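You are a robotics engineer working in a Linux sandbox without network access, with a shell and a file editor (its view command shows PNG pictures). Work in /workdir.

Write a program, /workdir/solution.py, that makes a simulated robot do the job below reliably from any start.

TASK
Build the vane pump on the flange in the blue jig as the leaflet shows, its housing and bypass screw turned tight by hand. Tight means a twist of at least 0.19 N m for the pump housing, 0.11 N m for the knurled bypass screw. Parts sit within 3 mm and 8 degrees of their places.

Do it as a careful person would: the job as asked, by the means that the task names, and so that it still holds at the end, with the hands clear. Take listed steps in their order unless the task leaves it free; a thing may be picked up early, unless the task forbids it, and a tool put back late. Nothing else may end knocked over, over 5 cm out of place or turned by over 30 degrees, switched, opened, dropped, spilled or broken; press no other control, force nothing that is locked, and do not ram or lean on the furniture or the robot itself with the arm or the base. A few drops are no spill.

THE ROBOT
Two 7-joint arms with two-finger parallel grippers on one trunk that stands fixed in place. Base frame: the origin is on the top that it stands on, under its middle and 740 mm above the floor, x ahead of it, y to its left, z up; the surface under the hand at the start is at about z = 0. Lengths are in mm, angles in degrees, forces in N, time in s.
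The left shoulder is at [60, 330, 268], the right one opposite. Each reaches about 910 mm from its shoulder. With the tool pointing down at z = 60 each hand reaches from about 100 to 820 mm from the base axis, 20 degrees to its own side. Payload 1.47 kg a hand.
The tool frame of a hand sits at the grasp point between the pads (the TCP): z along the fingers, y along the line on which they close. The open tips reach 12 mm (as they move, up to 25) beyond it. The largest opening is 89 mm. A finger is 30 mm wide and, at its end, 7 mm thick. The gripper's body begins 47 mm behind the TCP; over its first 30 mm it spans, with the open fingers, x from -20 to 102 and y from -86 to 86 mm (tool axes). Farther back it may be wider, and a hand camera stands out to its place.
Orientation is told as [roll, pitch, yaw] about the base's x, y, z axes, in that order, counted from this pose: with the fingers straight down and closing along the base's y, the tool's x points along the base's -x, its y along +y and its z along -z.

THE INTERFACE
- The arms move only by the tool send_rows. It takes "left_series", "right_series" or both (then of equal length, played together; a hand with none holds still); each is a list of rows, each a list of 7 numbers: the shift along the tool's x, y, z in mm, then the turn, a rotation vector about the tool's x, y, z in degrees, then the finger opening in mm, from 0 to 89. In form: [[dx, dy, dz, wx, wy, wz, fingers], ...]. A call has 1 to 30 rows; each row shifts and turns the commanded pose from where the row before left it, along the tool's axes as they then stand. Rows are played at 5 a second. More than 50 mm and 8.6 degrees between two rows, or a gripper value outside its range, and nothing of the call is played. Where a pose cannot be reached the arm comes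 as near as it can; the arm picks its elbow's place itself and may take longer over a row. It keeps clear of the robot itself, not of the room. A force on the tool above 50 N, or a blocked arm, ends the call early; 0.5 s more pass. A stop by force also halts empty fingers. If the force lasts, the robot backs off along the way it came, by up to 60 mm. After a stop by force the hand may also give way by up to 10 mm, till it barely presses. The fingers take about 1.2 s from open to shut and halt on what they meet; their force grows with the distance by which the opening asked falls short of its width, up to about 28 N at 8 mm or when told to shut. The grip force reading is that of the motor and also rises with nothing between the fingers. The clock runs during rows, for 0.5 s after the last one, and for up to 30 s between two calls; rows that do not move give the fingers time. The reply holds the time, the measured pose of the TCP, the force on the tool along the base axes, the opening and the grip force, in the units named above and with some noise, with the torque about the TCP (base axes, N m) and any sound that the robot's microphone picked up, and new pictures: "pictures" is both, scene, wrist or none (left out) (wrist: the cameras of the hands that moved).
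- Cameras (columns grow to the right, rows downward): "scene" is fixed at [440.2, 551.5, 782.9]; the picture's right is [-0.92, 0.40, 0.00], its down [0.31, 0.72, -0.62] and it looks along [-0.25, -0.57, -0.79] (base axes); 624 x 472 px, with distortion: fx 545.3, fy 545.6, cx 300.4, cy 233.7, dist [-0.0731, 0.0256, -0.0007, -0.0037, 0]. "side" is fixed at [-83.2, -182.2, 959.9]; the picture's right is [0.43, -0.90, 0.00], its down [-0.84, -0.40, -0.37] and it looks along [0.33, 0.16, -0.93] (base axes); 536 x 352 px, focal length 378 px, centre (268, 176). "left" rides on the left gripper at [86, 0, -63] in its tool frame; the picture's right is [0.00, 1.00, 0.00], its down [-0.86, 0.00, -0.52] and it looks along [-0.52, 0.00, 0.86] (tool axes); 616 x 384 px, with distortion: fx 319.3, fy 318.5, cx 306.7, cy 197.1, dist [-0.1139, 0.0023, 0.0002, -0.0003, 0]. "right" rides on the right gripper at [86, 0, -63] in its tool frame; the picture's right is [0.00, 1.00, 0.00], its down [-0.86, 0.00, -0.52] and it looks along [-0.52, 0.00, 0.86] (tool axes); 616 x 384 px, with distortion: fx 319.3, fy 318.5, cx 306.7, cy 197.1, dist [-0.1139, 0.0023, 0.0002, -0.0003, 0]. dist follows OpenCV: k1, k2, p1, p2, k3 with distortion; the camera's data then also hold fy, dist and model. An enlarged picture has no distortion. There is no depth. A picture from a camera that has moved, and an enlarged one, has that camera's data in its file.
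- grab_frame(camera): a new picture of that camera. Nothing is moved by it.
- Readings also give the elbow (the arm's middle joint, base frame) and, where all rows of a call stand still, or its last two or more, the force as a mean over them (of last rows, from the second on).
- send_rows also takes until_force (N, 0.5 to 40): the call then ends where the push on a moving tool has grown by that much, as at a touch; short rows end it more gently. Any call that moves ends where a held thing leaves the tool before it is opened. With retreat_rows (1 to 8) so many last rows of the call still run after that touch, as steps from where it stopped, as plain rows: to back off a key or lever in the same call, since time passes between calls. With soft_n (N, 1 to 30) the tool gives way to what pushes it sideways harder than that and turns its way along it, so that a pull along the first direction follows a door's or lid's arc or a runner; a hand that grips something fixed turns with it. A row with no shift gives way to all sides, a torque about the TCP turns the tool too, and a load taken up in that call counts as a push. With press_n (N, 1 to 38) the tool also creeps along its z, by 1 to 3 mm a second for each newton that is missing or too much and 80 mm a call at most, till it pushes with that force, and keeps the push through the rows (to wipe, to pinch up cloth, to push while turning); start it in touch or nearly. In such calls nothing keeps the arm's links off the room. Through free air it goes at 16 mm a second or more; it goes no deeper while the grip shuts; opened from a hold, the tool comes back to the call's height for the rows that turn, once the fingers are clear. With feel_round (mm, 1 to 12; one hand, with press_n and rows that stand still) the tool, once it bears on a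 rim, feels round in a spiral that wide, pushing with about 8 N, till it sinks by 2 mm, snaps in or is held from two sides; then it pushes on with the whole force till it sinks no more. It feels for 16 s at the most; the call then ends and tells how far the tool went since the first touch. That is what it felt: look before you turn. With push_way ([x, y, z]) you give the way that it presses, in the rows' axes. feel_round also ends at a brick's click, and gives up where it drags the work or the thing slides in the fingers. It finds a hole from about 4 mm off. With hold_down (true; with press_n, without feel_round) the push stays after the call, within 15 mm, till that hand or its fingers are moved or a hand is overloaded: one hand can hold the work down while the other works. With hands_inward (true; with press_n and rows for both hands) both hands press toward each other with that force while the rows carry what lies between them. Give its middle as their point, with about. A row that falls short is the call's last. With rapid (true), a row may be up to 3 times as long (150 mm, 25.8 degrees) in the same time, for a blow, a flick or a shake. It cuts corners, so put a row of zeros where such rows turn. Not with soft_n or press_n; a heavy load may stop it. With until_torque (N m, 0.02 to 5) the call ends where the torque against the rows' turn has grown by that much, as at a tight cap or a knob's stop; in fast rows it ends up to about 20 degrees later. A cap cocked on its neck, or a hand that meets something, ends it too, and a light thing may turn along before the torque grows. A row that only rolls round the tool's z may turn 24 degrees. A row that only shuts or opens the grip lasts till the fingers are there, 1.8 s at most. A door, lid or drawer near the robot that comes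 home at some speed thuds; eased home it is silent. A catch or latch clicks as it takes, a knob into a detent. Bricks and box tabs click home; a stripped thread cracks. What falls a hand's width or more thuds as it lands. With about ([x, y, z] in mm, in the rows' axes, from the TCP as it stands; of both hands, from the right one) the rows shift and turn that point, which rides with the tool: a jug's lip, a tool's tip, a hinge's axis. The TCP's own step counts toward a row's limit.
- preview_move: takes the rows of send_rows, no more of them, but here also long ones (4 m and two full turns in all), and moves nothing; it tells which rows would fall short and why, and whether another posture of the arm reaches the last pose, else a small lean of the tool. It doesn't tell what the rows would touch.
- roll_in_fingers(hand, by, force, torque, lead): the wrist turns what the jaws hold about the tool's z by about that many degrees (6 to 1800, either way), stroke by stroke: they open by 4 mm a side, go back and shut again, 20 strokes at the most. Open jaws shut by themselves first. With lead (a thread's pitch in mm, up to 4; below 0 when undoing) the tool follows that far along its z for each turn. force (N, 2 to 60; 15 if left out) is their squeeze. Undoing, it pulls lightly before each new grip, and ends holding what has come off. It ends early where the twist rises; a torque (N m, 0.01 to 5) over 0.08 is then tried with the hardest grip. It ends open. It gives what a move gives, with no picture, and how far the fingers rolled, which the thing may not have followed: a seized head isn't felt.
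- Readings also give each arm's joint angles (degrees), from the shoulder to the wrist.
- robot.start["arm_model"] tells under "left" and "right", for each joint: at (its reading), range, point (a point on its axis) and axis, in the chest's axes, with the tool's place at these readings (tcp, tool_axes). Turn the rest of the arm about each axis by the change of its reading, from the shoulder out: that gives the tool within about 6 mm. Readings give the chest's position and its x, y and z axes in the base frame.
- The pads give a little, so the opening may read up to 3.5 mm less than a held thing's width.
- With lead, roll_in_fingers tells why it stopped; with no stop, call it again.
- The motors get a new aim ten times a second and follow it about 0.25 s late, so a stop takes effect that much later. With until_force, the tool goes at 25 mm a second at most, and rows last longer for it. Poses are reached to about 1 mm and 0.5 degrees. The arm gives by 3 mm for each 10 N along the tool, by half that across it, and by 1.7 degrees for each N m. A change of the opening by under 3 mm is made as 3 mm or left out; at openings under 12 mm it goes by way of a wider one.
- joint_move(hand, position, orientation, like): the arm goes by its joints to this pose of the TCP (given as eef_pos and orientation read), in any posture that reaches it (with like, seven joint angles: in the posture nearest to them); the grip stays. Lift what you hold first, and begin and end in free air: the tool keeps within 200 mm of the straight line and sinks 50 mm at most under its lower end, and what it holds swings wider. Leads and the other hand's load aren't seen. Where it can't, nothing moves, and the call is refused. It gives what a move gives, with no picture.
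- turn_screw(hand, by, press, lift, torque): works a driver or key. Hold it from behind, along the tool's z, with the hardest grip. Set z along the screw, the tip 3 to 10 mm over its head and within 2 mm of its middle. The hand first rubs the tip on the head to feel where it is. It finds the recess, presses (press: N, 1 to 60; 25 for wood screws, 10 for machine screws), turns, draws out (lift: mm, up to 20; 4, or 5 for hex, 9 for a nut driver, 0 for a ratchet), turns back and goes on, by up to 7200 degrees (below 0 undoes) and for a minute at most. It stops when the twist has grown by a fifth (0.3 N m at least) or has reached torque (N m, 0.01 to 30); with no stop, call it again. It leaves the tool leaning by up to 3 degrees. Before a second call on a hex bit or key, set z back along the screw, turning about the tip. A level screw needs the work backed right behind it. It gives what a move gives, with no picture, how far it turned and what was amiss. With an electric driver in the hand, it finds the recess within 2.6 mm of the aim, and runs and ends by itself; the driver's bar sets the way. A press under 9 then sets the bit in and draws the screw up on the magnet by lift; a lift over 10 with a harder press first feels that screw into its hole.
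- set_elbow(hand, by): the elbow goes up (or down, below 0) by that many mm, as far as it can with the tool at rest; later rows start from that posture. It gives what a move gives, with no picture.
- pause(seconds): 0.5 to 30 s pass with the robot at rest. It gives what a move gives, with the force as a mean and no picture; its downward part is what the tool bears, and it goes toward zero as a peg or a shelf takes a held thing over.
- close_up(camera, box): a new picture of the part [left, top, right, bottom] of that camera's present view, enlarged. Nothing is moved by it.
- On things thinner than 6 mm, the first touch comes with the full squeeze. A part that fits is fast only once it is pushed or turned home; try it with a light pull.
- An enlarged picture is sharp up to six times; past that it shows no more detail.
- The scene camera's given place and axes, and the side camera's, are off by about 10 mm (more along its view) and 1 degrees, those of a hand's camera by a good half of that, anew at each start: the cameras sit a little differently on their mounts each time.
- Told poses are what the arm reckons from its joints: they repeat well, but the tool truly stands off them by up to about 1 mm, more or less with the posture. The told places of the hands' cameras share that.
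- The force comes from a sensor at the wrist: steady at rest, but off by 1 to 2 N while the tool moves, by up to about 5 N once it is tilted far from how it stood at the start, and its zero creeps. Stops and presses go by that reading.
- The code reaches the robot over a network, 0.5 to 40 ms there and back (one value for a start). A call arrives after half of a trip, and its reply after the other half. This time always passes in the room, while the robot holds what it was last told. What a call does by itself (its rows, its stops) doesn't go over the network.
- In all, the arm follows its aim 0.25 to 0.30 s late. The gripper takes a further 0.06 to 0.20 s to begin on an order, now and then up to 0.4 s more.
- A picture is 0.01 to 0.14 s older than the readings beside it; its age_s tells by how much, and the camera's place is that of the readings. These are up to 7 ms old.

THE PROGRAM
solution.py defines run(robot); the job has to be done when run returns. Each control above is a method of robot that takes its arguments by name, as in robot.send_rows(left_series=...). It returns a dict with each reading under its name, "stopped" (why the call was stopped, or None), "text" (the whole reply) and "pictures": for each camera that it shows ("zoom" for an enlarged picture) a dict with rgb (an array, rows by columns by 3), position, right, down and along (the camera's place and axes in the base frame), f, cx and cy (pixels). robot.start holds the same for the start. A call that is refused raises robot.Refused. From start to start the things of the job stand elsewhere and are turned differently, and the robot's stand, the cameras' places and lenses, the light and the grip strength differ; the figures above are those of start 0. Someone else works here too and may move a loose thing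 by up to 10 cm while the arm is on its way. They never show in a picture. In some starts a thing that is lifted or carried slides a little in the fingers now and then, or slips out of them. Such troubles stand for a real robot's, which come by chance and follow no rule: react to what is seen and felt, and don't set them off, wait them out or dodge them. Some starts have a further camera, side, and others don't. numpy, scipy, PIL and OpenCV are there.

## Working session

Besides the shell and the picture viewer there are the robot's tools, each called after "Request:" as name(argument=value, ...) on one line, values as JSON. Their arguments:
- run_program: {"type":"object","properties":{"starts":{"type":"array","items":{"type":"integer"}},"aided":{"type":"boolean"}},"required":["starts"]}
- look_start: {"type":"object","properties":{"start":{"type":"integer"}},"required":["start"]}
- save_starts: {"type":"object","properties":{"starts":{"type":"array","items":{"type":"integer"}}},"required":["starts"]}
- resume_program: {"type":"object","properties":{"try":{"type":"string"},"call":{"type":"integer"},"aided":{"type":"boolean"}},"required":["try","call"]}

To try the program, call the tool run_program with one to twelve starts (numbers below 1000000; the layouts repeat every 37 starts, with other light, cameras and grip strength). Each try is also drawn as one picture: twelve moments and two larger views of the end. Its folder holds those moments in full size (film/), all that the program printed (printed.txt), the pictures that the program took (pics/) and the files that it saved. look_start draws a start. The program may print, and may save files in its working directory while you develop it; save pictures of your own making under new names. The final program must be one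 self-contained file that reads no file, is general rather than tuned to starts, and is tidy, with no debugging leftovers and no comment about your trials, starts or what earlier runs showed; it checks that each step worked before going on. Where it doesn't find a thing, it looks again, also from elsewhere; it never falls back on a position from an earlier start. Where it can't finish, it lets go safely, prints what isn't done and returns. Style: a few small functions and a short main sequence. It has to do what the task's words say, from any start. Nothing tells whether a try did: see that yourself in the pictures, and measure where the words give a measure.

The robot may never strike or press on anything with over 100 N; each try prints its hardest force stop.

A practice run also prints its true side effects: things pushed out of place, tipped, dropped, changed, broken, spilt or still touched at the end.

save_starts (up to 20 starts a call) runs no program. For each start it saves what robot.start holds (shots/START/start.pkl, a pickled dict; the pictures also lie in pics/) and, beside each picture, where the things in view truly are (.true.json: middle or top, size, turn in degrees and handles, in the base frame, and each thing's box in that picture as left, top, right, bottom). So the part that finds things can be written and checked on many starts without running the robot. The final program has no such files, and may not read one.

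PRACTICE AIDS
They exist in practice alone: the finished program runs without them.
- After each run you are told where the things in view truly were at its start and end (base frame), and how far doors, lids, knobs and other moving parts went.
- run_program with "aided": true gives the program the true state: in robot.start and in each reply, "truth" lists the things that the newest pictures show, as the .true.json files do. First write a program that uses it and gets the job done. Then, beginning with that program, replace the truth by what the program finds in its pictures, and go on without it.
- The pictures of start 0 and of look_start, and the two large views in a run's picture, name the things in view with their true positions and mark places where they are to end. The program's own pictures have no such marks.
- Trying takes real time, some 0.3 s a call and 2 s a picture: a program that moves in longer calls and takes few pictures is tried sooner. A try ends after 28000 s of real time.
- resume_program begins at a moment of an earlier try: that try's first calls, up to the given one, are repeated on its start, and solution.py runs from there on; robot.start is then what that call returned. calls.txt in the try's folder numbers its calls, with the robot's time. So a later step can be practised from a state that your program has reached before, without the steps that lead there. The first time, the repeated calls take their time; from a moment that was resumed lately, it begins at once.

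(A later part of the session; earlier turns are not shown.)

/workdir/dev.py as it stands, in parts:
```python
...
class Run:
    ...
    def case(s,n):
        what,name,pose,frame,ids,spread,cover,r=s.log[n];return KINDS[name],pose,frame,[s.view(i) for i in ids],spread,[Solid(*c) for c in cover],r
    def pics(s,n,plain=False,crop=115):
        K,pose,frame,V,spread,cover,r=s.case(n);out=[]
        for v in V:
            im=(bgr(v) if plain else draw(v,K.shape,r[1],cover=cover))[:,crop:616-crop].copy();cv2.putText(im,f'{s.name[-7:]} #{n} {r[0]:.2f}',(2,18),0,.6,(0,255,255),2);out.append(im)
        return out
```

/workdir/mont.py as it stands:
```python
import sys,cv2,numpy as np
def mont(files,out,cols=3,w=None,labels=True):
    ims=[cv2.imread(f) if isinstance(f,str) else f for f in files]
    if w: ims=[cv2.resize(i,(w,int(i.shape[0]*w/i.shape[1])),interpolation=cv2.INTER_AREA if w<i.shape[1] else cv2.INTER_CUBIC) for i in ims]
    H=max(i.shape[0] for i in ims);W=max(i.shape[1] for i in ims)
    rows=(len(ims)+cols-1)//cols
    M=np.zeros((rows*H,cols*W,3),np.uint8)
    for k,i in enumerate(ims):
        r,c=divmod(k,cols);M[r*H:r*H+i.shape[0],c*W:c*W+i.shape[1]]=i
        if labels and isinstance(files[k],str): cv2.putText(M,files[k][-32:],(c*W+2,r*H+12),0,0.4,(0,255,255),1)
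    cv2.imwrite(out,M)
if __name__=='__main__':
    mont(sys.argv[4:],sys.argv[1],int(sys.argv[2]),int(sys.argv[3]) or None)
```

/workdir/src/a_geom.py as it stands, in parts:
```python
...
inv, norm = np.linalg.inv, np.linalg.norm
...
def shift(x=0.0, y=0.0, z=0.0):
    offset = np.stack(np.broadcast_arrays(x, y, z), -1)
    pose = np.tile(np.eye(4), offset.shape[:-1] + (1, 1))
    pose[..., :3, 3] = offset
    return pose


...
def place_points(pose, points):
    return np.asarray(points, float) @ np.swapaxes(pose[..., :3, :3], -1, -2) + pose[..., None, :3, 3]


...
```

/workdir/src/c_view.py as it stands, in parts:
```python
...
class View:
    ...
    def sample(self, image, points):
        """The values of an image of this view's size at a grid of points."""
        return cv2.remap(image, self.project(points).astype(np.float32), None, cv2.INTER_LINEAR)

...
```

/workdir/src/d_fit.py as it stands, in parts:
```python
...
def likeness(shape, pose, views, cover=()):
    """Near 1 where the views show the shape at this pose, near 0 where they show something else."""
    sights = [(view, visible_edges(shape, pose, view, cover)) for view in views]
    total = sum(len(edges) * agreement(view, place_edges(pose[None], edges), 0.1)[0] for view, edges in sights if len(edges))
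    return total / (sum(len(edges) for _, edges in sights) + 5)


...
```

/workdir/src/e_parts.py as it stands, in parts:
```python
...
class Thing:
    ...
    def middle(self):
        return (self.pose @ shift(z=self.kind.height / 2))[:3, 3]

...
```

Request:
run_program(starts=[3,5,7,9], aided=true)

```text
start 3: the program ran to its end; ended at 746 s after 345 calls; force stops 0; side effects: none; picture: runs/024_start3/film.png
truly, at the start (base frame, mm): carbon end plate middle [364.0, 254.0, 13.0], turned 107.0 degrees; slotted rotor middle [123.0, 181.0, 11.0], turned -155.0 degrees; cam ring middle [205.0, 11.0, 11.0], turned 176.0 degrees; carbon vane middle [234.0, -113.0, 19.0], turned -3.0 degrees; carbon vane middle [231.0, -153.0, 19.0], turned -3.0 degrees; carbon vane middle [229.0, -193.0, 19.0], turned -3.0 degrees; carbon vane middle [227.0, -233.0, 19.0], turned -3.0 degrees; carbon end plate middle [421.0, 3.0, 5.0], turned 85.0 degrees; pump housing middle [390.0, -116.0, 40.0], turned -124.0 degrees; knurled bypass screw middle [500.0, -161.0, 12.0], turned 73.0 degrees; leaflet middle [592.0, 126.0, 133.0], turned -84.0 degrees; kitting board middle [283.0, -176.0, 12.0], turned -93.0 degrees; kitting board middle [318.0, 339.0, 4.0], turned -76.0 degrees
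truly, at the end (base frame, mm): carbon end plate middle [364.0, 254.0, 13.0], turned 107.0 degrees; slotted rotor middle [300.0, 80.0, 64.0], turned 43.0 degrees; cam ring middle [300.0, 80.0, 64.0], turned -90.0 degrees; carbon vane middle [290.0, 71.0, 64.0], turned -140.0 degrees; carbon vane middle [234.0, -153.0, 19.0], turned -5.0 degrees; carbon vane middle [122.0, -53.0, 2.0], turned -171.0 degrees; carbon vane middle [309.0, 70.0, 64.0], turned -46.0 degrees; carbon end plate middle [300.0, 80.0, 49.0], turned -90.0 degrees; pump housing middle [390.0, -116.0, 40.0], turned -124.0 degrees; knurled bypass screw middle [500.0, -161.0, 12.0], turned 73.0 degrees
GRIP vane
[678|980|c307] NO GRIP vane
[678|980|c307] NO GRIP vane
[678|980|c307] NO GRIP vane
Trying again: no hand can get at the vane
[690|991|c312]  #75 scan vane 2 1.15@123,-52 0.90@256,150 0.76@249,-22 0.69@357,-18
[696|1003|c316]  #76 recognise vane 2 [123.  -51.5   0. ] 0.66 [122.3 -51.7   2.1] lean 90 err [0.3 1.3 0.1] yaw -1 tilt 90
[696|1003|c316] NO GRIP vane
[696|1003|c316] NO GRIP vane
[696|1003|c316] NO GRIP vane
[696|1003|c316] NO GRIP vane
[696|1003|c316] NO GRIP vane
[696|1003|c316] NO GRIP vane
[696|1003|c316] NO GRIP vane
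[696|1003|c316] NO GRIP vane
[696|1003|c316] NO GRIP vane
[696|1003|c316] NO GRIP vane
[696|1003|c316] NO GRIP vane
[696|1003|c316] NO GRIP vane
[696|1003|c316] NO GRIP vane
[696|1003|c316] NO GRIP vane
[696|1003|c316] NO GRIP vane
[696|1003|c316] NO GRIP vane
[696|1003|c316] NO GRIP vane
Trying again: no hand can get at the vane
[709|1015|c321]  #77 scan vane 2 1.05@123,-52 0.88@249,148 0.77@249,-22 0.65@366,-22
[715|1027|c325]  #78 recognise vane 2 [123.  -51.5   0. ] 0.65 [122.3 -51.8   1.7] lean 90 err [ 0.3  1.2 -0.3] yaw -1 tilt 90
[715|1027|c325] NO GRIP vane
[715|1027|c325] NO GRIP vane
[715|1027|c325] NO GRIP vane
[715|1027|c325] NO GRIP vane
[715|1027|c325] NO GRIP vane
[715|1027|c325] NO GRIP vane
[715|1027|c325] NO GRIP vane
[715|1027|c325] NO GRIP vane
[715|1027|c325] NO GRIP vane
[715|1027|c325] NO GRIP vane
[715|1027|c325] NO GRIP vane
[715|1027|c325] NO GRIP vane
[715|1027|c325] NO GRIP vane
[715|1027|c325] NO GRIP vane
[715|1027|c325] NO GRIP vane
[715|1027|c325] NO GRIP vane
[715|1027|c325] NO GRIP vane
Trying again: no hand can get at the vane
[727|1038|c330]  #79 scan vane 2 1.10@123,-52 0.85@249,146 0.78@249,-22 0.69@366,-23
[733|1049|c334]  #80 recognise vane 2 [123.  -51.5   0. ] 0.65 [122.5 -51.7   2.6] lean 90 err [0.5 1.3 0.6] yaw -1 tilt 90
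[733|1049|c334] NO GRIP vane
[733|1049|c334] NO GRIP vane
[733|1049|c334] NO GRIP vane
[733|1049|c334] NO GRIP vane
[733|1049|c334] NO GRIP vane
[733|1049|c334] NO GRIP vane
[733|1049|c334] NO GRIP vane
[733|1049|c334] NO GRIP vane
[733|1049|c334] NO GRIP vane
[733|1049|c334] NO GRIP vane
[733|1049|c334] NO GRIP vane
[733|1049|c334] NO GRIP vane
[733|1049|c334] NO GRIP vane
[733|1049|c334] NO GRIP vane
[733|1049|c334] NO GRIP vane
[733|1049|c334] NO GRIP vane
[733|1049|c334] NO GRIP vane
Trying again: no hand can get at the vane
Stopped, as the vane 3 could not be fitted. Not done: vane 3, vane 4, upper end plate, housing, bypass screw.
[746|1058|c337] END

start 5: the program ran to its end; ended at 895 s after 409 calls; force stops 0; side effects: none; picture: runs/024_start5/film.png
truly, at the start (base frame, mm): carbon end plate middle [426.0, 231.0, 5.0], turned -152.0 degrees; slotted rotor middle [268.0, 214.0, 19.0], turned 153.0 degrees; cam ring middle [202.0, 256.0, 19.0], turned 145.0 degrees; carbon vane middle [204.0, -110.0, 19.0], turned -10.0 degrees; carbon vane middle [197.0, -150.0, 19.0], turned -10.0 degrees; carbon vane middle [190.0, -189.0, 19.0], turned -10.0 degrees; carbon vane middle [183.0, -229.0, 19.0], turned -10.0 degrees; carbon end plate middle [380.0, 442.0, 5.0], turned -52.0 degrees; pump housing middle [382.0, -116.0, 39.0], turned -23.0 degrees; knurled bypass screw middle [402.0, -209.0, 12.0], turned -151.0 degrees; kitting board middle [246.0, -179.0, 12.0], turned -100.0 degrees; leaflet middle [595.0, 14.0, 133.0], turned -89.0 degrees; kitting board middle [253.0, 271.0, 4.0], turned -104.0 degrees
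truly, at the end (base frame, mm): carbon end plate middle [300.0, 79.0, 49.0], turned -90.0 degrees; slotted rotor middle [300.0, 80.0, 64.0], turned -44.0 degrees; cam ring middle [300.0, 80.0, 64.0], turned -90.0 degrees; carbon end plate middle [300.0, 80.0, 80.0], turned 90.0 degrees; pump housing middle [300.0, 80.0, 68.0], turned 96.0 degrees; knurled bypass screw middle [300.0, 8.0, 33.0], turned 71.0 degrees
c246]  #62 search housing 0.74 [-0.2  0.2  0.4  0.   0.   0.3] [300.4  79.7  72.5] lean 0 err [ 0.4 -0.3  0.5] yaw 0 tilt 0 true [-0.6  0.5 -0.1]
[541|633|c250]  #63 search housing 0.66 [-0.3  0.3  0.  -0.  -0.  -0.1] [300.1  79.9  72.1] lean 0 err [ 0.1 -0.1  0.1] yaw 0 tilt 0 true [-0.4  0.3 -0.1]
[632|714|c287]    send_rows {'until_torque': 0.28} [300.   79.5  81.8] F [-1.   0.5  0.2] Mz -0.13 yaw 34.6 w 66.8 the torque grew by the amount asked 
[639|721|c291]    send_rows {'until_torque': 0.28} [299.6  79.8  81.9] F [-0.5  2.1  0.1] Mz -0.35 yaw 148.7 w 66.5 the torque grew by the amount asked 
[642|725|c294]  #64 search housing 0.68 [ 0.4 -0.3 -4.1  0.   0.   5.4] [300.4  79.6  68. ] lean 0 err [ 0.4 -0.4  0. ] yaw -0 tilt 0 true [-0.1  0.1 -4.1]
[642|725|c294] GRIP bypass screw right slant 40 yaw 119
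[651|732|c299]  #65 search bypass screw 0.37 [ 0.4 -0.3  0.   0.   0.  -0. ] [ 403.4 -208.9   12.7] lean 90 err [1.4 0.1 0.7] yaw -0 tilt 90 true [-1.  -0.4 -0.7]
[669|748|c307]  #66 search bypass screw 0.55 [ 0.9 -0.3  1.7 -0.  -1.  -2.6] [301.2   7.6  93.8] lean 1 err [ 0.2 -0.4  0.8] yaw -4 tilt 0 true [0.9 0.1 0.9]
[669|749|c307]  #67 search bypass screw 0.56 [ 0.9 -0.3  1.7  0.  -1.  -0.7] [301.1   7.6  93.8] lean 1 err [ 0.1 -0.4  0.8] yaw -2 tilt 0 true [0.9 0.1 0.9]
[669|750|c308]  #68 search jig 0.59 [ 0.5  0.5  0.   0.  -0.   0.1] [301.1  80.   42. ] lean 0 
[674|756|c310]    send_rows {'until_force': 12} [284.   -2.9  62.5] F [ 1.3  0.9 -0.2] Mz -0.03 yaw 32.5 w 24.8 the force on the tool changed by as much as was asked 
[693|777|c312]    send_rows {'until_force': 12} [283.   -2.5  55.8] F [0.3 1.  9.5] Mz -0.03 yaw 30.0 w 24.8 None 
[696|780|c315]  #69 search bypass screw 0.58 [ 0.  -0.2  0.4  0.  -0.   1.9] [301.1   7.8  39.7] lean 0 err [ 1.1 -0.2  0.7] yaw 1 tilt 0 true [-1.1 -0.  -0.2]
[700|785|c317]  #70 search bypass screw 0.61 [-0.4 -0.5  0.  -0.   0.   3.1] [300.7   7.3  39.2] lean 0 err [ 0.7 -0.7  0.2] yaw 4 tilt 0 true [-1.1  0.2 -0.2]
[879|947|c394]    send_rows {'until_torque': 0.17} [300.3   6.6  66.1] F [-0.6  0.5  0.5] Mz -0.18 yaw -71.7 w 23.5 the torque grew by the amount asked 
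[886|952|c398]    send_rows {'until_torque': 0.17} [300.5   7.3  66.8] F [-0.3  0.5  0.1] Mz -0.17 yaw -36.3 w 23.5 the torque grew by the amount asked 
[889|955|c401]  #71 search bypass screw 0.58 [-0.3  0.3 -5.7  0.   0.  -0.4] [300.3   7.6  33.5] lean 0 err [ 0.3 -0.4  0.5] yaw -6 tilt 0 true [-0.7  0.7 -6.2]
The pump is built.
[895|959|c403] END

start 7: the program ran to its end; ended at 953 s after 371 calls; force stops 0; side effects: none; picture: runs/024_start7/film.png
truly, at the start (base frame, mm): carbon end plate middle [501.0, 297.0, 5.0], turned -27.0 degrees; slotted rotor middle [139.0, -119.0, 11.0], turned 0.0 degrees; cam ring middle [95.0, 152.0, 11.0], turned -137.0 degrees; carbon vane middle [296.0, -161.0, 19.0], turned -9.0 degrees; carbon vane middle [290.0, -200.0, 19.0], turned -9.0 degrees; carbon vane middle [284.0, -240.0, 19.0], turned -9.0 degrees; carbon vane middle [278.0, -279.0, 19.0], turned -9.0 degrees; carbon end plate middle [428.0, 34.0, 5.0], turned 9.0 degrees; pump housing middle [389.0, -160.0, 42.0], turned -47.0 degrees; knurled bypass screw middle [348.0, -255.0, 20.0], turned 169.0 degrees; leaflet middle [615.0, 23.0, 133.0], turned -93.0 degrees; kitting board middle [339.0, -228.0, 12.0], turned -99.0 degrees; kitting board middle [290.0, 250.0, 4.0], turned -90.0 degrees; brass elbow middle [591.0, -476.0, 12.0], turned -83.0 degrees; brass elbow middle [640.0, -476.0, 12.0], turned 167.0 degrees; brass elbow middle [591.0, -525.0, 12.0], turned 178.0 degrees
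truly, at the end (base frame, mm): carbon end plate middle [424.0, 171.0, 5.0], turned -152.0 degrees; slotted rotor middle [300.0, 30.0, 64.0], turned -45.0 degrees; cam ring middle [300.0, 29.0, 64.0], turned -90.0 degrees; carbon vane middle [309.0, 21.0, 64.0], turned -45.0 degrees; carbon vane middle [287.0, -200.0, 21.0], turned -9.0 degrees; carbon vane middle [281.0, -239.0, 21.0], turned -10.0 degrees; carbon vane middle [278.0, -279.0, 19.0], turned -9.0 degrees; carbon end plate middle [300.0, 30.0, 49.0], turned -90.0 degrees; pump housing middle [390.0, -160.0, 42.0], turned -47.0 degrees; knurled bypass screw middle [348.0, -255.0, 20.0], turned 169.0 degrees
 -0 tilt 22
[750|1189|c298] NO GRIP vane
[750|1189|c298] NO GRIP vane
[750|1189|c298] NO GRIP vane
[750|1189|c298] NO GRIP vane
[750|1189|c298] NO GRIP vane
[750|1189|c298] NO GRIP vane
[750|1189|c298] NO GRIP vane
[750|1189|c298] NO GRIP vane
[750|1189|c298] NO GRIP vane
[750|1189|c298] NO GRIP vane
[750|1189|c298] NO GRIP vane
[750|1189|c298] NO GRIP vane
[750|1189|c298] NO GRIP vane
[750|1189|c298] NO GRIP vane
[750|1189|c298] NO GRIP vane
[750|1189|c298] NO GRIP vane
[750|1189|c298] NO GRIP vane
Trying again: no hand can get at the vane
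[768|1204|c303]  #75 scan vane 2 0.90@240,-68 0.76@352,-70 0.56@441,-160 0.53@350,-270
[774|1222|c307]  #76 recognise vane 2 [240. -68.   0.] 0.29 [244.1 -70.9   0.4] lean 90 err [-64.9 -91.9 -63.6] yaw 43 tilt 0
[792|1248|c311]  #77 recognise vane 2 [352.5 -69.5   0. ] 0.40 [343.5 -82.1  21.5] lean 0 err [  34.5 -103.1  -42.5] yaw 45 tilt 0
[792|1248|c311] GRIP vane right slant 0 yaw -0
[809|1258|c313]  #78 search vane 0.59 [-6.   2.1 -0.  -0.  -0.   0. ] [337.5 -80.   21.5] lean 0 err [  28.5 -101.   -42.5] yaw 45 tilt 0 true [-34.5 103.1  42.5]
Trying again: the vane is not between the fingers
[827|1271|c323]  #79 scan vane 2 0.79@246,-68 0.78@246,96 0.72@351,-72 0.63@352,92
[833|1290|c327]  #80 recognise vane 2 [246. -68.   8.] 0.28 [243.8 -70.6   0.8] lean 90 err [-65.2 -91.6 -63.2] yaw 44 tilt 0
[859|1320|c334]  #81 recognise vane 2 [246.   95.5   8. ] 0.27 [254.2 109.3   7.8] lean 90 err [-54.8  88.3 -56.2] yaw -45 tilt 0
[876|1344|c338]  #82 recognise vane 2 [351.  -72.5   8. ] 0.45 [360.2 -75.   27.6] lean 10 err [ 51.2 -96.  -36.4] yaw -45 tilt 0
[876|1344|c338] GRIP vane left slant 0 yaw 90
[890|1354|c340]  #83 search vane 0.57 [-0.4  4.3 -0.  -0.   0.   0. ] [359.8 -70.8  27.6] lean 10 err [ 50.8 -91.8 -36.4] yaw -45 tilt 0 true [-51.2  96.   36.4]
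Trying again: the vane is not between the fingers
[915|1373|c353]  #84 scan vane 2 0.82@354,-70 0.79@246,-68 0.71@352,98 0.66@410,192
[919|1392|c357]  #85 recognise vane 2 [354.  -69.5   8. ] 0.40 [351.3 -82.   21.2] lean 0 err [  42.3 -103.   -42.8] yaw 45 tilt 0
[919|1392|c357] GRIP vane right slant 0 yaw 180
[936|1403|c359]  #86 search vane 0.51 [-6.   1.3 -0.   0.  -0.   2.3] [345.3 -80.7  21.2] lean 0 err [  36.3 -101.7  -42.8] yaw 47 tilt 0 true [-42.3 103.   42.8]
Trying again: the vane is not between the fingers
Stopped, as the vane 1 could not be fitted. Not done: vane 1, vane 2, vane 3, vane 4, upper end plate, housing, bypass screw.
[953|1414|c367] END

start 9: the program ran to its end; ended at 1017 s after 464 calls; force stops 0; side effects: none; picture: runs/024_start9/film.png
truly, at the start (base frame, mm): carbon end plate middle [339.0, 166.0, 13.0], turned -63.0 degrees; slotted rotor middle [124.0, 14.0, 11.0], turned -8.0 degrees; cam ring middle [295.0, 301.0, 19.0], turned 133.0 degrees; carbon vane middle [199.0, -191.0, 19.0], turned -2.0 degrees; carbon vane middle [198.0, -231.0, 19.0], turned -2.0 degrees; carbon vane middle [196.0, -271.0, 19.0], turned -2.0 degrees; carbon vane middle [195.0, -311.0, 19.0], turned -2.0 degrees; carbon end plate middle [429.0, -52.0, 5.0], turned 97.0 degrees; pump housing middle [425.0, -218.0, 34.0], turned 118.0 degrees; knurled bypass screw middle [488.0, -367.0, 12.0], turned -76.0 degrees; leaflet middle [602.0, -9.0, 133.0], turned -87.0 degrees; kitting board middle [250.0, -253.0, 12.0], turned -92.0 degrees; kitting board middle [255.0, 202.0, 4.0], turned -72.0 degrees; brass elbow middle [591.0, -526.0, 12.0], turned -83.0 degrees
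truly, at the end (base frame, mm): carbon end plate middle [300.0, -20.0, 49.0], turned 90.0 degrees; slotted rotor middle [300.0, -20.0, 64.0], turned -136.0 degrees; cam ring middle [300.0, -21.0, 64.0], turned -90.0 degrees; carbon vane middle [309.0, -30.0, 64.0], turned -46.0 degrees; carbon vane middle [310.0, -10.0, 64.0], turned 42.0 degrees; carbon vane middle [291.0, -10.0, 64.0], turned 134.0 degrees; carbon vane middle [289.0, -31.0, 64.0], turned -136.0 degrees; carbon end plate middle [300.0, -20.0, 80.0], turned -90.0 degrees; pump housing middle [300.0, -20.0, 68.0], turned -87.0 degrees; knurled bypass screw middle [300.0, -92.0, 33.0], turned -161.0 degrees
|843|c337] GRIP bypass screw right slant 40 yaw -166
[747|858|c340]  #76 search bypass screw 0.30 [ 1.3 -0.1  0.  -0.   0.   0. ] [ 487.4 -367.1   11.8] lean 90 err [-0.6 -0.1 -0.2] yaw 0 tilt 90 true [ 2.  -0.   0.2]
Trying again: the bypass screw is no longer where it was
[755|867|c346]  #77 scan bypass screw 2 0.62@486,-371 0.58@352,-122 0.55@666,-562 0.51@348,-348
[762|887|c350]  #78 recognise bypass screw 2 [ 486. -371.    8.] 0.45 [ 486.  -366.9   12.6] lean 90 err [-2.   0.1  0.6] yaw 0 tilt 90
[762|887|c350] GRIP bypass screw right slant 55 yaw -166
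[780|901|c353]  #79 search bypass screw 0.34 [ 1.4 -0.2 -0.  -0.   0.   0.1] [ 487.5 -367.1   12.6] lean 90 err [-0.5 -0.1  0.6] yaw 0 tilt 90 true [ 2.  -0.1 -0.6]
[794|913|c359]   refused joint_move it found no way there; nothing moved
[799|919|c362]  #80 search bypass screw 0.51 [1.9 1.  1.5 0.  0.  0.7] [298.2 -92.1  93.2] lean 0 err [-1.8  0.9  1.2] yaw 3 tilt 0 true [ 0.1 -0.1  0.3]
[799|919|c362]  #81 search bypass screw 0.50 [ 1.6  1.   1.5 -0.  -0.3  6.3] [298.3 -92.3  93.2] lean 0 err [-1.7  0.7  1.2] yaw 8 tilt 0 true [ 0.1 -0.1  0.3]
[799|921|c363]  #82 search jig 0.48 [-2.6  3.9 -0.   0.   0.  -0.3] [296.3 -16.7  42. ] lean 0 
[804|926|c365]    send_rows {'until_force': 12} [ 307.9 -106.2   63.8] F [-0.1  0.3 -1.2] Mz 0.05 yaw 119.2 w 24.3 the force on the tool changed by as much as was asked 
[811|935|c366]    send_rows {'feel_round': 3} [ 308.1 -106.7   58.3] F [ 0.5  0.6 -0.2] Mz 0.06 yaw 120.4 w 24.0 it sank and bears again, or is held from two sides 
[812|936|c367]    send_rows {'until_force': 12} [ 308.1 -106.7   58.3] F [ 0.2  0.6 -0.3] Mz 0.06 yaw 120.4 w 24.0 None 
[815|939|c370]  #83 search bypass screw 0.46 [ 0.5 -0.3  0.5  0.   0.   8. ] [296.7 -88.9  39.8] lean 0 err [-3.3  3.1  0.8] yaw -6 tilt 0 true [ 3.7 -3.3 -0.3]
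[823|947|c375]  #84 search bypass screw 0.66 [ 2.1 -3.   0.   0.   0.  -9.7] [298.8 -91.9  39.3] lean 0 err [-1.2  0.1  0.3] yaw 14 tilt 0 true [ 3.3 -3.1 -0.3]
[997|1100|c448]    send_rows {'until_torque': 0.17} [298.7 -92.3  65.8] F [-1.9 -0.8  0.5] Mz -0.08 yaw 33.1 w 24.0 the torque grew by the amount asked 
[1006|1107|c452]    send_rows {'until_torque': 0.17} [299.4 -92.   65.8] F [ 0.  -1.3 -0.4] Mz -0.16 yaw 127.2 w 23.7 the torque grew by the amount asked 
[1009|1111|c455]  #85 search bypass screw 0.66 [ 0.3 -0.4 -5.  -0.  -0.  -6. ] [299.1 -92.3  34.3] lean 0 err [-0.9 -0.3  1.3] yaw 3 tilt 0 true [ 1.2 -0.1 -6.3]
The pump is built.
[1017|1117|c459] END
```

```bash
cd /workdir; cp -r src bak/src_03; f(){ sed -E 's/\[[0-9]+\|[0-9]+\|(c[0-9]+)\]/\1/; s/ +/ /g; s/\[ /[/g; s/ \]/]/g; s/the force on the tool changed by as much as was asked/STOP/; s/send_rows //' $1 | grep -v "NO GRIP"; }; f runs/024_start7/printed.txt | sed -n '1,200p' | grep -v -E "scan|leaflet" | head -84 | cut -c1-150
```

```text
c28 calibrate right [4.4 -7.1 3.3 0.6 0.1 0.5] [300.5 29.6] -90.3 [0.54, 0.64, 0.61, 0.66]
c39 calibrate left [0.9 1.1 -4.6 -0.2 0.1 0.3] [300.9 29.] -90.1 [0.68, 0.6, 0.68, 0.56]
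c39 bins [(array([580.5, -504.5]), array([49.5, 73.5])), (array([625.5, 760.]), array([88.5, 33.]))]
c46 #7 recognise housing 2 [390. -159.5 8.] 0.68 [389.5 -160.6 42.6] lean 0 err [0.5 -0.6 0.6] yaw -0 tilt 0
c53 #9 recognise end plate 2 [502.5 295. 0.] 0.78 [501.7 296.3 4.5] lean 0 err [0.7 -0.7 -0.5] yaw -0 tilt 0
c58 #10 recognise end plate 2 [429. 32.5 0.] 0.79 [429.1 32.8 4.7] lean 0 err [1.1 -1.2 -0.3] yaw 0 tilt 0
c62 #12 recognise cam ring 2 [96. 151. 0.] 0.77 [96.1 150.7 11.6] lean 0 err [1.1 -1.3 0.6] yaw -0 tilt 0
c69 #14 recognise rotor 2 [139.5 -119. 0.] 0.71 [139.1 -118.7 11.1] lean 0 err [0.1 0.3 0.1] yaw 1 tilt 0
c73 #16 recognise bypass screw 2 [351. 89.5 0.] 0.31 [345.1 92.7 23.] lean 80 err [-2.9 347.7 3.] yaw 11 tilt 90
c77 #17 recognise bypass screw 2 [432. -153.5 0.] 0.31 [433.3 -160.9 12.8] lean 90 err [85.3 94.1 -7.2] yaw 2 tilt 90
c81 #18 recognise bypass screw 2 [255. 92.5 0.] 0.28 [251.3 98.7 14.3] lean 90 err [-96.7 353.7 -5.7] yaw 9 tilt 90
c87 #19 recognise bypass screw 2 [-105. 622. 8.] 0.20 [-107.9 629.8 14.] lean 116 err [-455.9 884.8 -6.] yaw 11 tilt 90
c92 #20 recognise bypass screw 2 [354. -270.5 0.] 0.47 [347.6 -255.3 19.9] lean 90 err [-0.4 -0.3 -0.1] yaw -0 tilt 90
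c92 GRIP end plate left slant 0 yaw -177
c95 #21 search end plate 0.76 [-0. -0.2 0. -0. 0. -0.] [501.7 296.1 4.5] lean 0 err [0.7 -0.9 -0.5] yaw -0 tilt 0 true [-0.7 0.7 0.5]
c101 joint_move {} [429.5 161.5 276.7] F [-0.6 0.3 -0.4] Mz -0.03 yaw 63.7 w 46.7 the held thing left the tool 
Trying again: the end plate is not between the fingers
c102 GRIP end plate left slant 0 yaw -21
c104 #22 search end plate 0.73 [-0.1 -0.4 0. -0. -0. -0.] [428.9 32.4 4.7] lean 0 err [0.9 -1.6 -0.3] yaw 0 tilt 0 true [-1.1 1.2 0.3]
c110 joint_move {} [376.4 32.7 262.7] F [-0.5 0. -0.3] Mz 0.0 yaw 102.9 w 46.7 the held thing left the tool 
Trying again: the end plate is not between the fingers
c119 #24 recognise end plate 2 [418.5 28. 0.] 0.80 [417.7 27.5 4.5] lean 0 err [0.7 -0.5 -0.5] yaw -0 tilt 0
c119 GRIP end plate left slant 0 yaw -140
c121 #25 search end plate 0.74 [0.1 -0.3 0. -0. 0. 0.] [417.9 27.2 4.5] lean 0 err [0.9 -0.8 -0.5] yaw -0 tilt 0 true [-0.7 0.5 0.5]
c129 #26 search end plate 0.73 [-1. 0.1 0.3 0. 0. -0.2] [301.1 28.5 133.2] lean 0 err [0.1 -0.5 0.2] yaw -0 tilt 0 true [-0.6 -0.1 0.1]
c129 #27 search end plate 0.73 [-1.2 0.1 0.5 -0. 0.3 -0.1] [301.2 28.3 133.4] lean 0 err [0.2 -0.7 0.4] yaw -0 tilt 0 true [-0.6 -0.1 0.1]
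c130 #28 search jig 0.56 [-0.4 -0.3 -0. 0. -0. 0.] [300.6 28.7 42.] lean 0 
c132 {'until_force': 12} [300.6 29.5 68.2] F [-1.8 2. 4.7] Mz -0.02 yaw 120.1 w 57.3 None 
c135 #29 search end plate 0.73 [0.7 0.5 0.2 0. 0. 0.2] [301.3 29.2 48.7] lean 0 err [0.3 -0.8 -0.3] yaw 0 tilt 0 true [0.4 1.3 0.5]
c135 GRIP rotor right slant 0 yaw 121
c142 #30 search rotor 0.73 [-0.1 -0.2 -0. -0. 0. -1.] [139. -118.8 11.1] lean 0 err [-0. 0.2 0.1] yaw 0 tilt 0 true [-0.1 -0.3 -0.1]
c149 #31 search rotor 0.65 [0.3 0.7 0.1 -0. -0.4 0.1] [300.5 28.8 139.7] lean 0 err [0.5 0.8 0.7] yaw -0 tilt 0 true [-0.6 1. -0.6]
c149 #32 search rotor 0.67 [-0.1 0.8 0.3 -0. 0.3 -0.4] [300.4 28.4 139.9] lean 0 err [0.4 0.4 0.9] yaw -1 tilt 0 true [-0.6 1. -0.6]
c150 #33 search jig 0.58 [-0.4 1. 0. -0. -0. -0.2] [300.2 29.7 42.] lean 0 
c152 {'until_force': 12} [300.9 29.9 87.1] F [0. 0.8 2.1] Mz -0.02 yaw 74.8 w 36.8 None 
c155 #34 search rotor 0.79 [0.1 -0.4 0.8 -0. -0. -0.4] [300.3 29.3 64.8] lean 0 err [0.3 -0.7 0.8] yaw -1 tilt 0 true [-0.2 0.3 0.]
c155 GRIP cam ring right slant 0 yaw 58
c159 #35 search cam ring 0.75 [-0.2 1.3 0. 0. 0. -0.2] [95.8 152.1 11.6] lean 0 err [0.8 0.1 0.6] yaw -0 tilt 0 true [-1.1 1.3 -0.6]
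c167 #36 search cam ring 0.70 [0.5 -0. -0.4 -0. -0.1 0.] [300.2 30. 139.7] lean 0 err [0.2 -0. -0.3] yaw -0 tilt 0 true [0.6 0.2 -0.1]
c167 #37 search cam ring 0.69 [0.4 -0. -0.4 -0. -0. 0.] [300.2 29.9 139.7] lean 0 err [0.2 -0.1 -0.3] yaw -0 tilt 0 true [0.6 0.2 -0.1]
c168 #38 search jig 0.57 [0.3 0.1 -0. -0. 0. 0.] [300.6 29.8 42.] lean 0 
c170 {'until_force': 12} [300.4 29.7 81.8] F [0.1 0.4 -0.8] Mz -0.01 yaw 104.8 w 57.3 None 
c173 #39 search cam ring 0.70 [-0.2 -0.5 0.2 -0. -0. 0.1] [300.4 29.3 64.4] lean 0 err [0.4 -0.7 0.4] yaw -0 tilt 0 true [-0.6 0.2 -0.2]
c173 GRIP vane right slant 0 yaw 171
c175 #40 search vane 0.44 [0.7 -0.9 0. 0. -0. 0.3] [296.3 -160.9 19.] lean 0 err [0.3 0.1 -0.] yaw 0 tilt 0 true [0.4 -1. 0.]
c182 #41 search vane 0.46 [-0.1 -0.1 0.7 0. -0. -0.] [310.1 19.7 133.6] lean 0 err [1.1 -0.3 0.6] yaw 0 tilt 1 true [0.9 0.5 0.1]
c182 #42 search vane 0.48 [-0. -0. 0.6 0. -0. -0.] [310. 19.7 133.5] lean 0 err [1. -0.3 0.5] yaw 0 tilt 1 true [0.9 0.5 0.1]
c183 #43 search rotor 0.79 [0.8 0. -0. -0. -0. -0.6] [301.1 29.3 64.] lean 0 err [1.1 -0.7 -0.] yaw -1 tilt 0 true [-0.3 0.7 0.]
c185 {'until_force': 12} [309.9 19.6 108.7] F [0.3 0.3 0.2] Mz 0.0 yaw 133.9 w 4.0 None 
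c188 #44 search vane 0.36 [-0.2 -0.1 2.8 0. -0. 0.4] [310.4 19.3 66.8] lean 0 err [1.4 -0.7 2.8] yaw -1 tilt 0 true [-1.6 0.6 -0.]
Trying again: the vane 1 is not on its seat
c188 GRIP vane right slant 0 yaw -9
c190 #45 search vane 0.53 [0.7 -0.5 0. -0. 0. 1.1] [290. -200. 19.] lean 0 err [-0. 0. -0.] yaw 1 tilt 0 true [0.7 -0.5 0.]
c197 #46 search vane 0.33 [-0.1 -0. 0. 0. -0. -0.] [310.7 19.3 133.1] lean 0 err [0.7 -0.7 0.1] yaw -0 tilt 3 true [0.9 -0.1 -0.1]
c197 #47 search vane 0.33 [-0.3 -0.1 0.2 0. -0. -0.] [310.8 19.1 133.3] lean 0 err [0.8 -0.9 0.3] yaw -0 tilt 3 true [0.9 -0.1 -0.1]
c198 #48 search rotor 0.77 [-0.3 0.7 0. -0. 0. 0.7] [300.8 30. 64.] lean 0 err [0.8 0. -0.] yaw -1 tilt 0 true [-1.1 0.7 0.]
c200 {'until_force': 12} [311.2 21.3 115.1] F [0.1 -1.3 8.7] Mz 0.0 yaw 134.3 w 4.0 None 
c202 {'until_force': 12} [311.6 25.8 114.1] F [-2.3 -1.7 14.9] Mz 0.0 yaw 134.3 w 4.5 None 
c204 #49 search vane 0.27 [-0.1 0. 1. -0. 0. 0.] [311.1 23.8 125.6] lean 0 err [1.1 -0.2 -0.4] yaw 0 tilt 2 true [0.8 0.7 1.4]
c204 #50 search vane 0.24 [-0.3 0.1 1.2 -0. 0. 0.] [311.2 23.6 125.8] lean 0 err [1.2 -0.4 -0.2] yaw 0 tilt 2 true [0.8 0.7 1.4]
c205 #51 search rotor 0.74 [-0.2 -0.3 -0. -0. 0. -4.1] [300.7 29.7 64.] lean 0 err [0.7 -0.3 -0.] yaw -1 tilt 0 true [-0.8 -0. 0.]
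c207 {'until_force': 12} [310.3 20.8 114.] F [-0.4 -1.3 9.1] Mz 0.01 yaw 130.9 w 4.0 None 
c209 {'until_force': 12} [310.3 23.9 112.8] F [-3.1 -5.6 15.1] Mz 0.02 yaw 130.4 w 4.5 None 
c211 #52 search vane 0.29 [-0.1 0. 2.6 -0. -0. 0.] [310.2 22.9 129.] lean 0 err [1.2 -0.1 1.] yaw 0 tilt 2 true [0.8 0.8 1.6]
c211 #53 search vane 0.06 [0.3 -0.1 -4.9 0. 0. -0.] [310. 23.1 121.5] lean 0 err [1. 0.1 -6.5] yaw 0 tilt 2 true [0.8 0.8 1.6]
c212 #54 search rotor 0.76 [-0.3 0.8 -0. -0. 0. 4.8] [300.3 30.5 64.] lean 0 err [0.3 0.5 -0.] yaw 0 tilt 0 true [-0.7 0.3 0.]
c214 {'until_force': 12} [310.4 22.6 112.9] F [0.4 0.3 0.7] Mz -0.01 yaw 135.1 w 4.0 STOP 
c216 {'until_force': 12} [313.4 19.5 112.4] F [0. 0.4 0.6] Mz -0.01 yaw 135.1 w 4.0 STOP 
Trying again: the vane 1 does not go in
c219 {'until_force': 5} [290.8 -200.3 51.2] F [0.2 0. 0.] Mz 0.0 yaw -8.1 w 4.0 STOP 
c221 GRIP vane right slant 0 yaw -9
c223 #55 search vane 0.55 [0.6 -0.8 0. -0. 0. 1.3] [283.5 -239.8 19.] lean 0 err [-0.5 0.2 -0.] yaw 1 tilt 0 true [1.1 -1. 0.]
c230 #56 search vane 0.49 [-0.1 -0. -0.2 -0. 0. 0.] [309.7 21.4 132.8] lean 0 err [0.7 -0.6 -0.2] yaw 0 tilt 0 true [-1. -0.1 0.]
c230 #57 search vane 0.19 [0.2 -0.1 -7.9 -0. -0. 0.] [309.9 21.2 125.1] lean 0 err [0.9 -0.8 -7.9] yaw 0 tilt 0 true [-1. -0.1 0.]
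c231 #58 search rotor 0.79 [0.2 -0.6 -0. -0. -0. 0.8] [300.6 29.9 64.] lean 0 err [0.6 -0.1 -0.] yaw -0 tilt 0 true [-0.3 -0.5 0.]
c233 {'until_force': 12} [312.1 21.7 115.1] F [-0.5 -1.8 10.8] Mz 0.01 yaw -44.1 w 4.0 None 
c235 {'until_force': 12} [310. 21.4 114.1] F [0.3 -3.5 15.] Mz 0.0 yaw -44.0 w 4.0 None 
c237 #59 search vane 0.54 [-0. -0. 1.4 -0. 0. 0.] [306.7 21. 126.2] lean 0 err [0.7 -1. 0.2] yaw 0 tilt 1 true [-1.3 0.2 1.2]
c237 #60 search vane 0.45 [-0. -0. -9.1 0. -0. -0.] [306.7 21. 115.7] lean 0 err [0.7 -1. -10.3] yaw 0 tilt 1 true [-1.3 0.2 1.2]
c238 #61 search rotor 0.80 [-0.3 0. 0. -0. -0. -1.2] [300.3 30. 64.] lean 0 err [0.3 -0. -0.] yaw -0 tilt 0 true [-0.6 0.1 0.]
c240 {'until_force': 12} [311.7 21.4 113.8] F [-0.9 -2.1 10.8] Mz 0.01 yaw -45.4 w 4.0 None 
c242 {'until_force': 12} [312.7 18.9 113.1] F [1.2 -1. 15.2] Mz -0.01 yaw -44.8 w 4.0 None 
c244 #62 search vane 0.48 [-0.1 -0. 0.7 0. 0. -0.] [309.2 16.2 125.2] lean 0 err [0.2 -0.8 0.2] yaw 0 tilt 0 true [-0.8 0.4 0.5]
c244 #63 search vane 0.27 [-0.2 -0. -8.1 -0. -0. 0.] [309.1 16.3 116.4] lean 0 err [0.1 -0.7 -8.6] yaw 0 tilt 0 true [-0.8 0.4 0.5]
```

```bash
cd /workdir && cat > lg.sh <<'E'
#!/bin/sh
f=/workdir/runs/$1/log.txt; [ -f $f ] || f=/workdir/runs/$1/printed.txt
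sed -E 's/\[[0-9]+\|[0-9]+\|(c[0-9]+)\]/\1/; s/ +/ /g; s/\[ /[/g; s/ \]/]/g; s/the force on the tool changed by as much as was asked/STOP/; s/send_rows //; s/-0\.([] ])/0\1/g; s/\.([] ])/\1/g; s/ lean 0//; s/ tilt 0//; s/ yaw -?0 / /' $f
E
chmod +x lg.sh; for s in 3 5 7 9; do echo == $s; ./lg.sh 024_start$s | grep -E "left the tool|Trying|refused" | grep -v "no hand" | cut -c1-110 | uniq | head -14; done; python - <<'E'
from dev import *
for s in (3,5,7,9):
    R=Run(f'024_start{s}');out=[]
    for n,(what,name,pose,frame,ids,spread,cover,r) in enumerate(R.log):
        if what=='search' and spread[2]==4:
            T=[t for t in R.raw[ids[0]]['truth'] if t['name'].endswith(name)];t=min(T,key=lambda t:norm(t['centre']-frame[:3,3]))
            out.append(f"{name[-5:]}{place_points(inv(frame),[t['centre']])[0].round().astype(int)}/{t['tilt']}")
    print(s,*out)
E
```

```text
== 3
c104 refused joint_move it found no way there; nothing moved
c105 refused joint_move it found no way there; nothing moved
c144 refused joint_move it found no way there; nothing moved
Trying again: the vane 1 is not on its seat
c163 refused joint_move it found no way there; nothing moved
Trying again: the vane 1 does not go in
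c186 refused joint_move it found no way there; nothing moved
c233 refused joint_move it found no way there; nothing moved
c234 refused joint_move it found no way there; nothing moved
c236 refused joint_move it found no way there; nothing moved
== 5
c111 refused joint_move it found no way there; nothing moved
c112 refused joint_move it found no way there; nothing moved
c133 refused joint_move it found no way there; nothing moved
c152 refused joint_move it found no way there; nothing moved
c153 refused joint_move it found no way there; nothing moved
c172 refused joint_move it found no way there; nothing moved
== 7
c101 joint_move {} [429.5 161.5 276.7] F [-0.6 0.3 -0.4] Mz -0.03 yaw 63.7 w 46.7 the held thing left the tool
Trying again: the end plate is not between the fingers
c110 joint_move {} [376.4 32.7 262.7] F [-0.5 0 -0.3] Mz 0.0 yaw 102.9 w 46.7 the held thing left the tool 
Trying again: the end plate is not between the fingers
Trying again: the vane 1 is not on its seat
Trying again: the vane 1 does not go in
c262 refused joint_move it found no way there; nothing moved
c263 refused joint_move it found no way there; nothing moved
Trying again: the right hand fell short
c278 refused joint_move it found no way there; nothing moved
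Trying again: the vane is not between the fingers
== 9
c152 refused joint_move it found no way there; nothing moved
c172 refused joint_move it found no way there; nothing moved
c173 refused joint_move it found no way there; nothing moved
Trying again: the right hand fell short
Trying again: the bypass screw is no longer where it was
c359 refused joint_move it found no way there; nothing moved
3 plate[ 0  0 -1]/1 rotor[-1  1  0]/0  ring[-1  0  0]/0 vane[-1  1 -2]/1 vane[-1  1  0]/1 vane[-1  0  0]/4 vane[-1  0  0]/4 vane[ 1 -1 -1]/1 vane[2 0 1]/5 vane[2 0 1]/5 vane[ 0  1 -1]/1
5 plate[ 1  1 -1]/0 rotor[-1  0  0]/0  ring[-1  0  0]/0 vane[1 0 1]/0 vane[1 0 0]/1 vane[ 0 -1  0]/2 vane[-1  0  1]/1 plate[ 1  0 -1]/0 using[0 0 0]/1 screw[1 0 1]/0
7 plate[-1  0  0]/0 rotor[-1  1 -1]/0  ring[1 0 0]/0 vane[1 1 0]/1 vane[1 0 0]/3 vane[1 1 1]/2 vane[1 1 2]/2 vane[-1  0  0]/0 vane[-1  0  1]/1 vane[-1  0  0]/0 vane[ 2  0 -2]/1 vane[1 1 2]/2
9 plate[0 0 0]/0 rotor[2 0 0]/0  ring[1 0 0]/0 vane[0 1 1]/2 vane[2 0 0]/1 vane[-1  0  1]/1 vane[-1 -1  0]/0 plate[-1  0 -1]/0 using[ 0  0 -1]/0 screw[0 0 0]/0
```

```bash
cd /workdir && ./lg.sh 024_start9 | grep -B3 -A3 "fell short" | cut -c1-130; ./lg.sh 024_start7 | grep -B3 "fell short" | cut -c1-130;  python - <<'E'
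from dev import *
ims=[]
for s in (7,5,9):
    R=Run(f'024_start{s}');n=[n for n,l in enumerate(R.log) if l[0]=='search' and l[1]=='vane' and l[5][2]==15]
    ims+=R.pics(n[{7:0,5:1,9:3}[s]],True)
ims+=R.pics(82)+R.pics(76)+R.pics(80)+R.pics(85)+Run('024_start7').pics(20)[:1]
mont(ims,'pics/m28.png',4,290)
E
```

```text
c200 #51 search vane 0.60 [-0.5 -0.2 -1.1 0 0 1.2] [288.9 -29.9 62.9] err [-0.1 1.1 -1.1] yaw 1 true [-0.4 -1.4 0]
c200 GRIP end plate right slant 0 yaw 157
c202 #52 search end plate 0.81 [-2.9 0.1 0 0 0 0.4] [428 -51.9 5] err [-1 0.1 0] true [-1.9 0 0]
Trying again: the right hand fell short
c213 #53 scan end plate 2 1.08@420,1 0.49@348,46 0.47@350,-120 0.47@250,-120
c217 #54 recognise end plate 2 [420 1 8] 0.79 [426 2.2 5] err [2 0.2 0] yaw 0
c217 GRIP end plate left slant 0 yaw 68
c274 #69 search vane 0.39 [0.1 0 2.7 0 0 0] [311.1 24.8 129.6] err [1.1 -0.2 0.6] tilt 2 true [1 0.7 2.1]
c274 #70 search vane 0.40 [0.3 0 2.5 0 0 0] [310.9 24.9 129.4] err [0.9 -0.1 0.4] tilt 2 true [1 0.7 2.1]
c275 #71 search rotor 0.76 [-1.1 -0.5 0 0 0 -1.1] [300.1 29.7 64] err [0.1 -0.3 0] true [-1.2 -0.1 0]
Trying again: the right hand fell short
```

View /workdir/pics/m28.png

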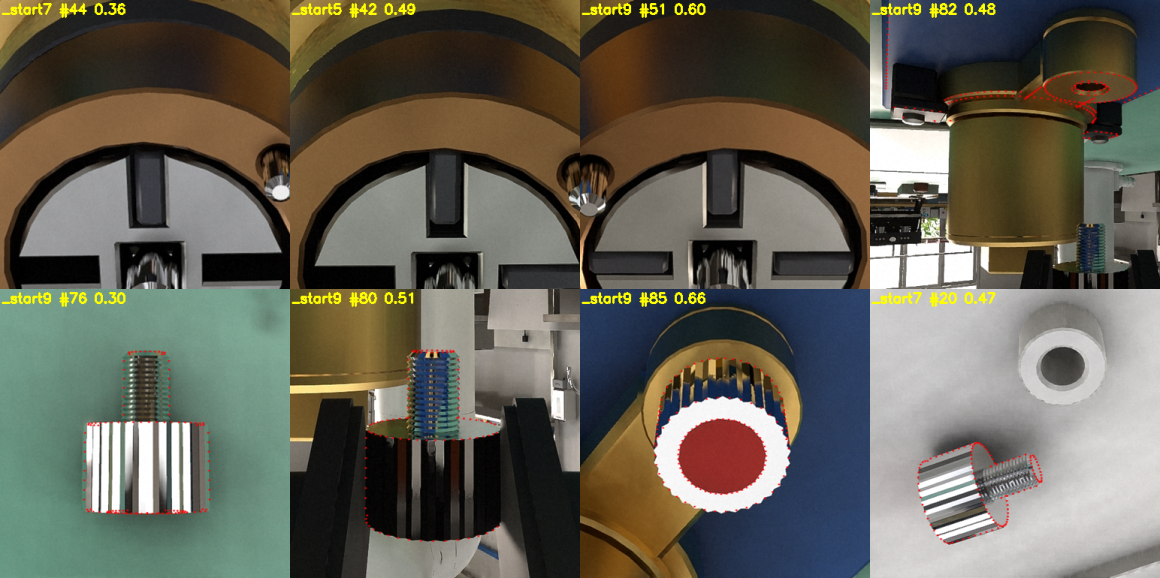

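```bash
cd /workdir && sed -n '203,213p' runs/024_start9/calls.txt | tr '\n' ';'; echo; python - <<'E'
from dev import *
R=Run('024_start9');print([(d['call'],[t['centre'] for t in d['truth'] if 'plate' in t['name'] and t['centre'][2]<20]) for d in R.raw if 196<d['call']<216])
def tone(v,p,k=5): return v.sample(cv2.blur(v.tones,(k,k)),np.array(p)[None,None])[0,0]
for s in (3,5,7,9):
    R=Run(f'024_start{s}');full=[];empty=[];rec=[]
    for n,l in enumerate(R.log):
        if l[0]=='search' and l[1]=='vane' and l[5][2]==15:
            K,pose,_,V,_,_,r=R.case(n);p=(pose@shift(z=22))[:3,3];full.append(tone(V[0],p)[1]-np.percentile(cv2.blur(V[0].tones,(5,5))[...,1],2))
            v=R.case(n-1)[3][0];empty.append(tone(v,p)[1]-np.percentile(cv2.blur(v.tones,(5,5))[...,1],2))
        if l[1]=='vane' and (l[0]=='recognise' and l[-1][0]>.3 or l[0]=='search' and l[5][0]==6 and len(rec)<1):
            K,pose,_,V,_,c,r=R.case(n);m=Thing(K,r[1]).middle();ok=any(norm(t['centre']-m)<5 for t in V[-1].truth)
            if len(rec)<4: rec.append((n,ok,[(round(float(likeness(K.shape,r[1],[v],c)),2),(np.exp(tone(v,m))-30).astype(int).tolist()) for v in V]))
    print(s,np.array(full),np.array(empty));print(*rec,sep='\n')
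E
```

```text
203 435.6 s send_rows;204 438.6 s send_rows;205 441.3 s send_rows;206 443.7 s send_rows;207 448.5 s joint_move;208 448.5 s close_up;209 450.9 s joint_move;210 453.3 s joint_move;211 455.1 s joint_move;212 456.9 s joint_move;213 456.9 s close_up;
[(200, [[429.0, -52.0, 5.0]]), (202, [[429.0, -52.0, 5.0]]), (208, [[424.0, 2.0, 5.0]]), (213, [[424.0, 2.0, 5.0]]), (215, [[424.0, 2.0, 5.0]])]
3 [0.97 0.61 1.02] [0.06 0.86 0.04]
(34, True, [(0.54, [60, 59, 58])])
(66, True, [(0.68, [59, 57, 57]), (0.61, [57, 55, 55])])
(68, True, [(0.68, [57, 56, 56]), (0.52, [58, 56, 56])])
(70, True, [(0.65, [56, 54, 54]), (0.61, [61, 59, 59])])
5 [1.09 0.97 1.05 1.04] [ 0.06  0.07  0.03 -0.02]
(33, True, [(0.52, [42, 45, 44])])
7 [1.07] [0.1]
(40, True, [(0.44, [52, 53, 58])])
(74, False, [(0.34, [150, 149, 148]), (0.32, [120, 84, 82])])
(77, False, [(0.68, [64, 90, 85]), (0.05, [87, 136, 124])])
(82, False, [(0.59, [76, 108, 111]), (0.37, [127, 132, 133])])
9 [0.95 1.06 0.99 0.95] [-0.02 -0.01  0.03 -0.09]
(32, True, [(0.54, [51, 50, 51])])
```

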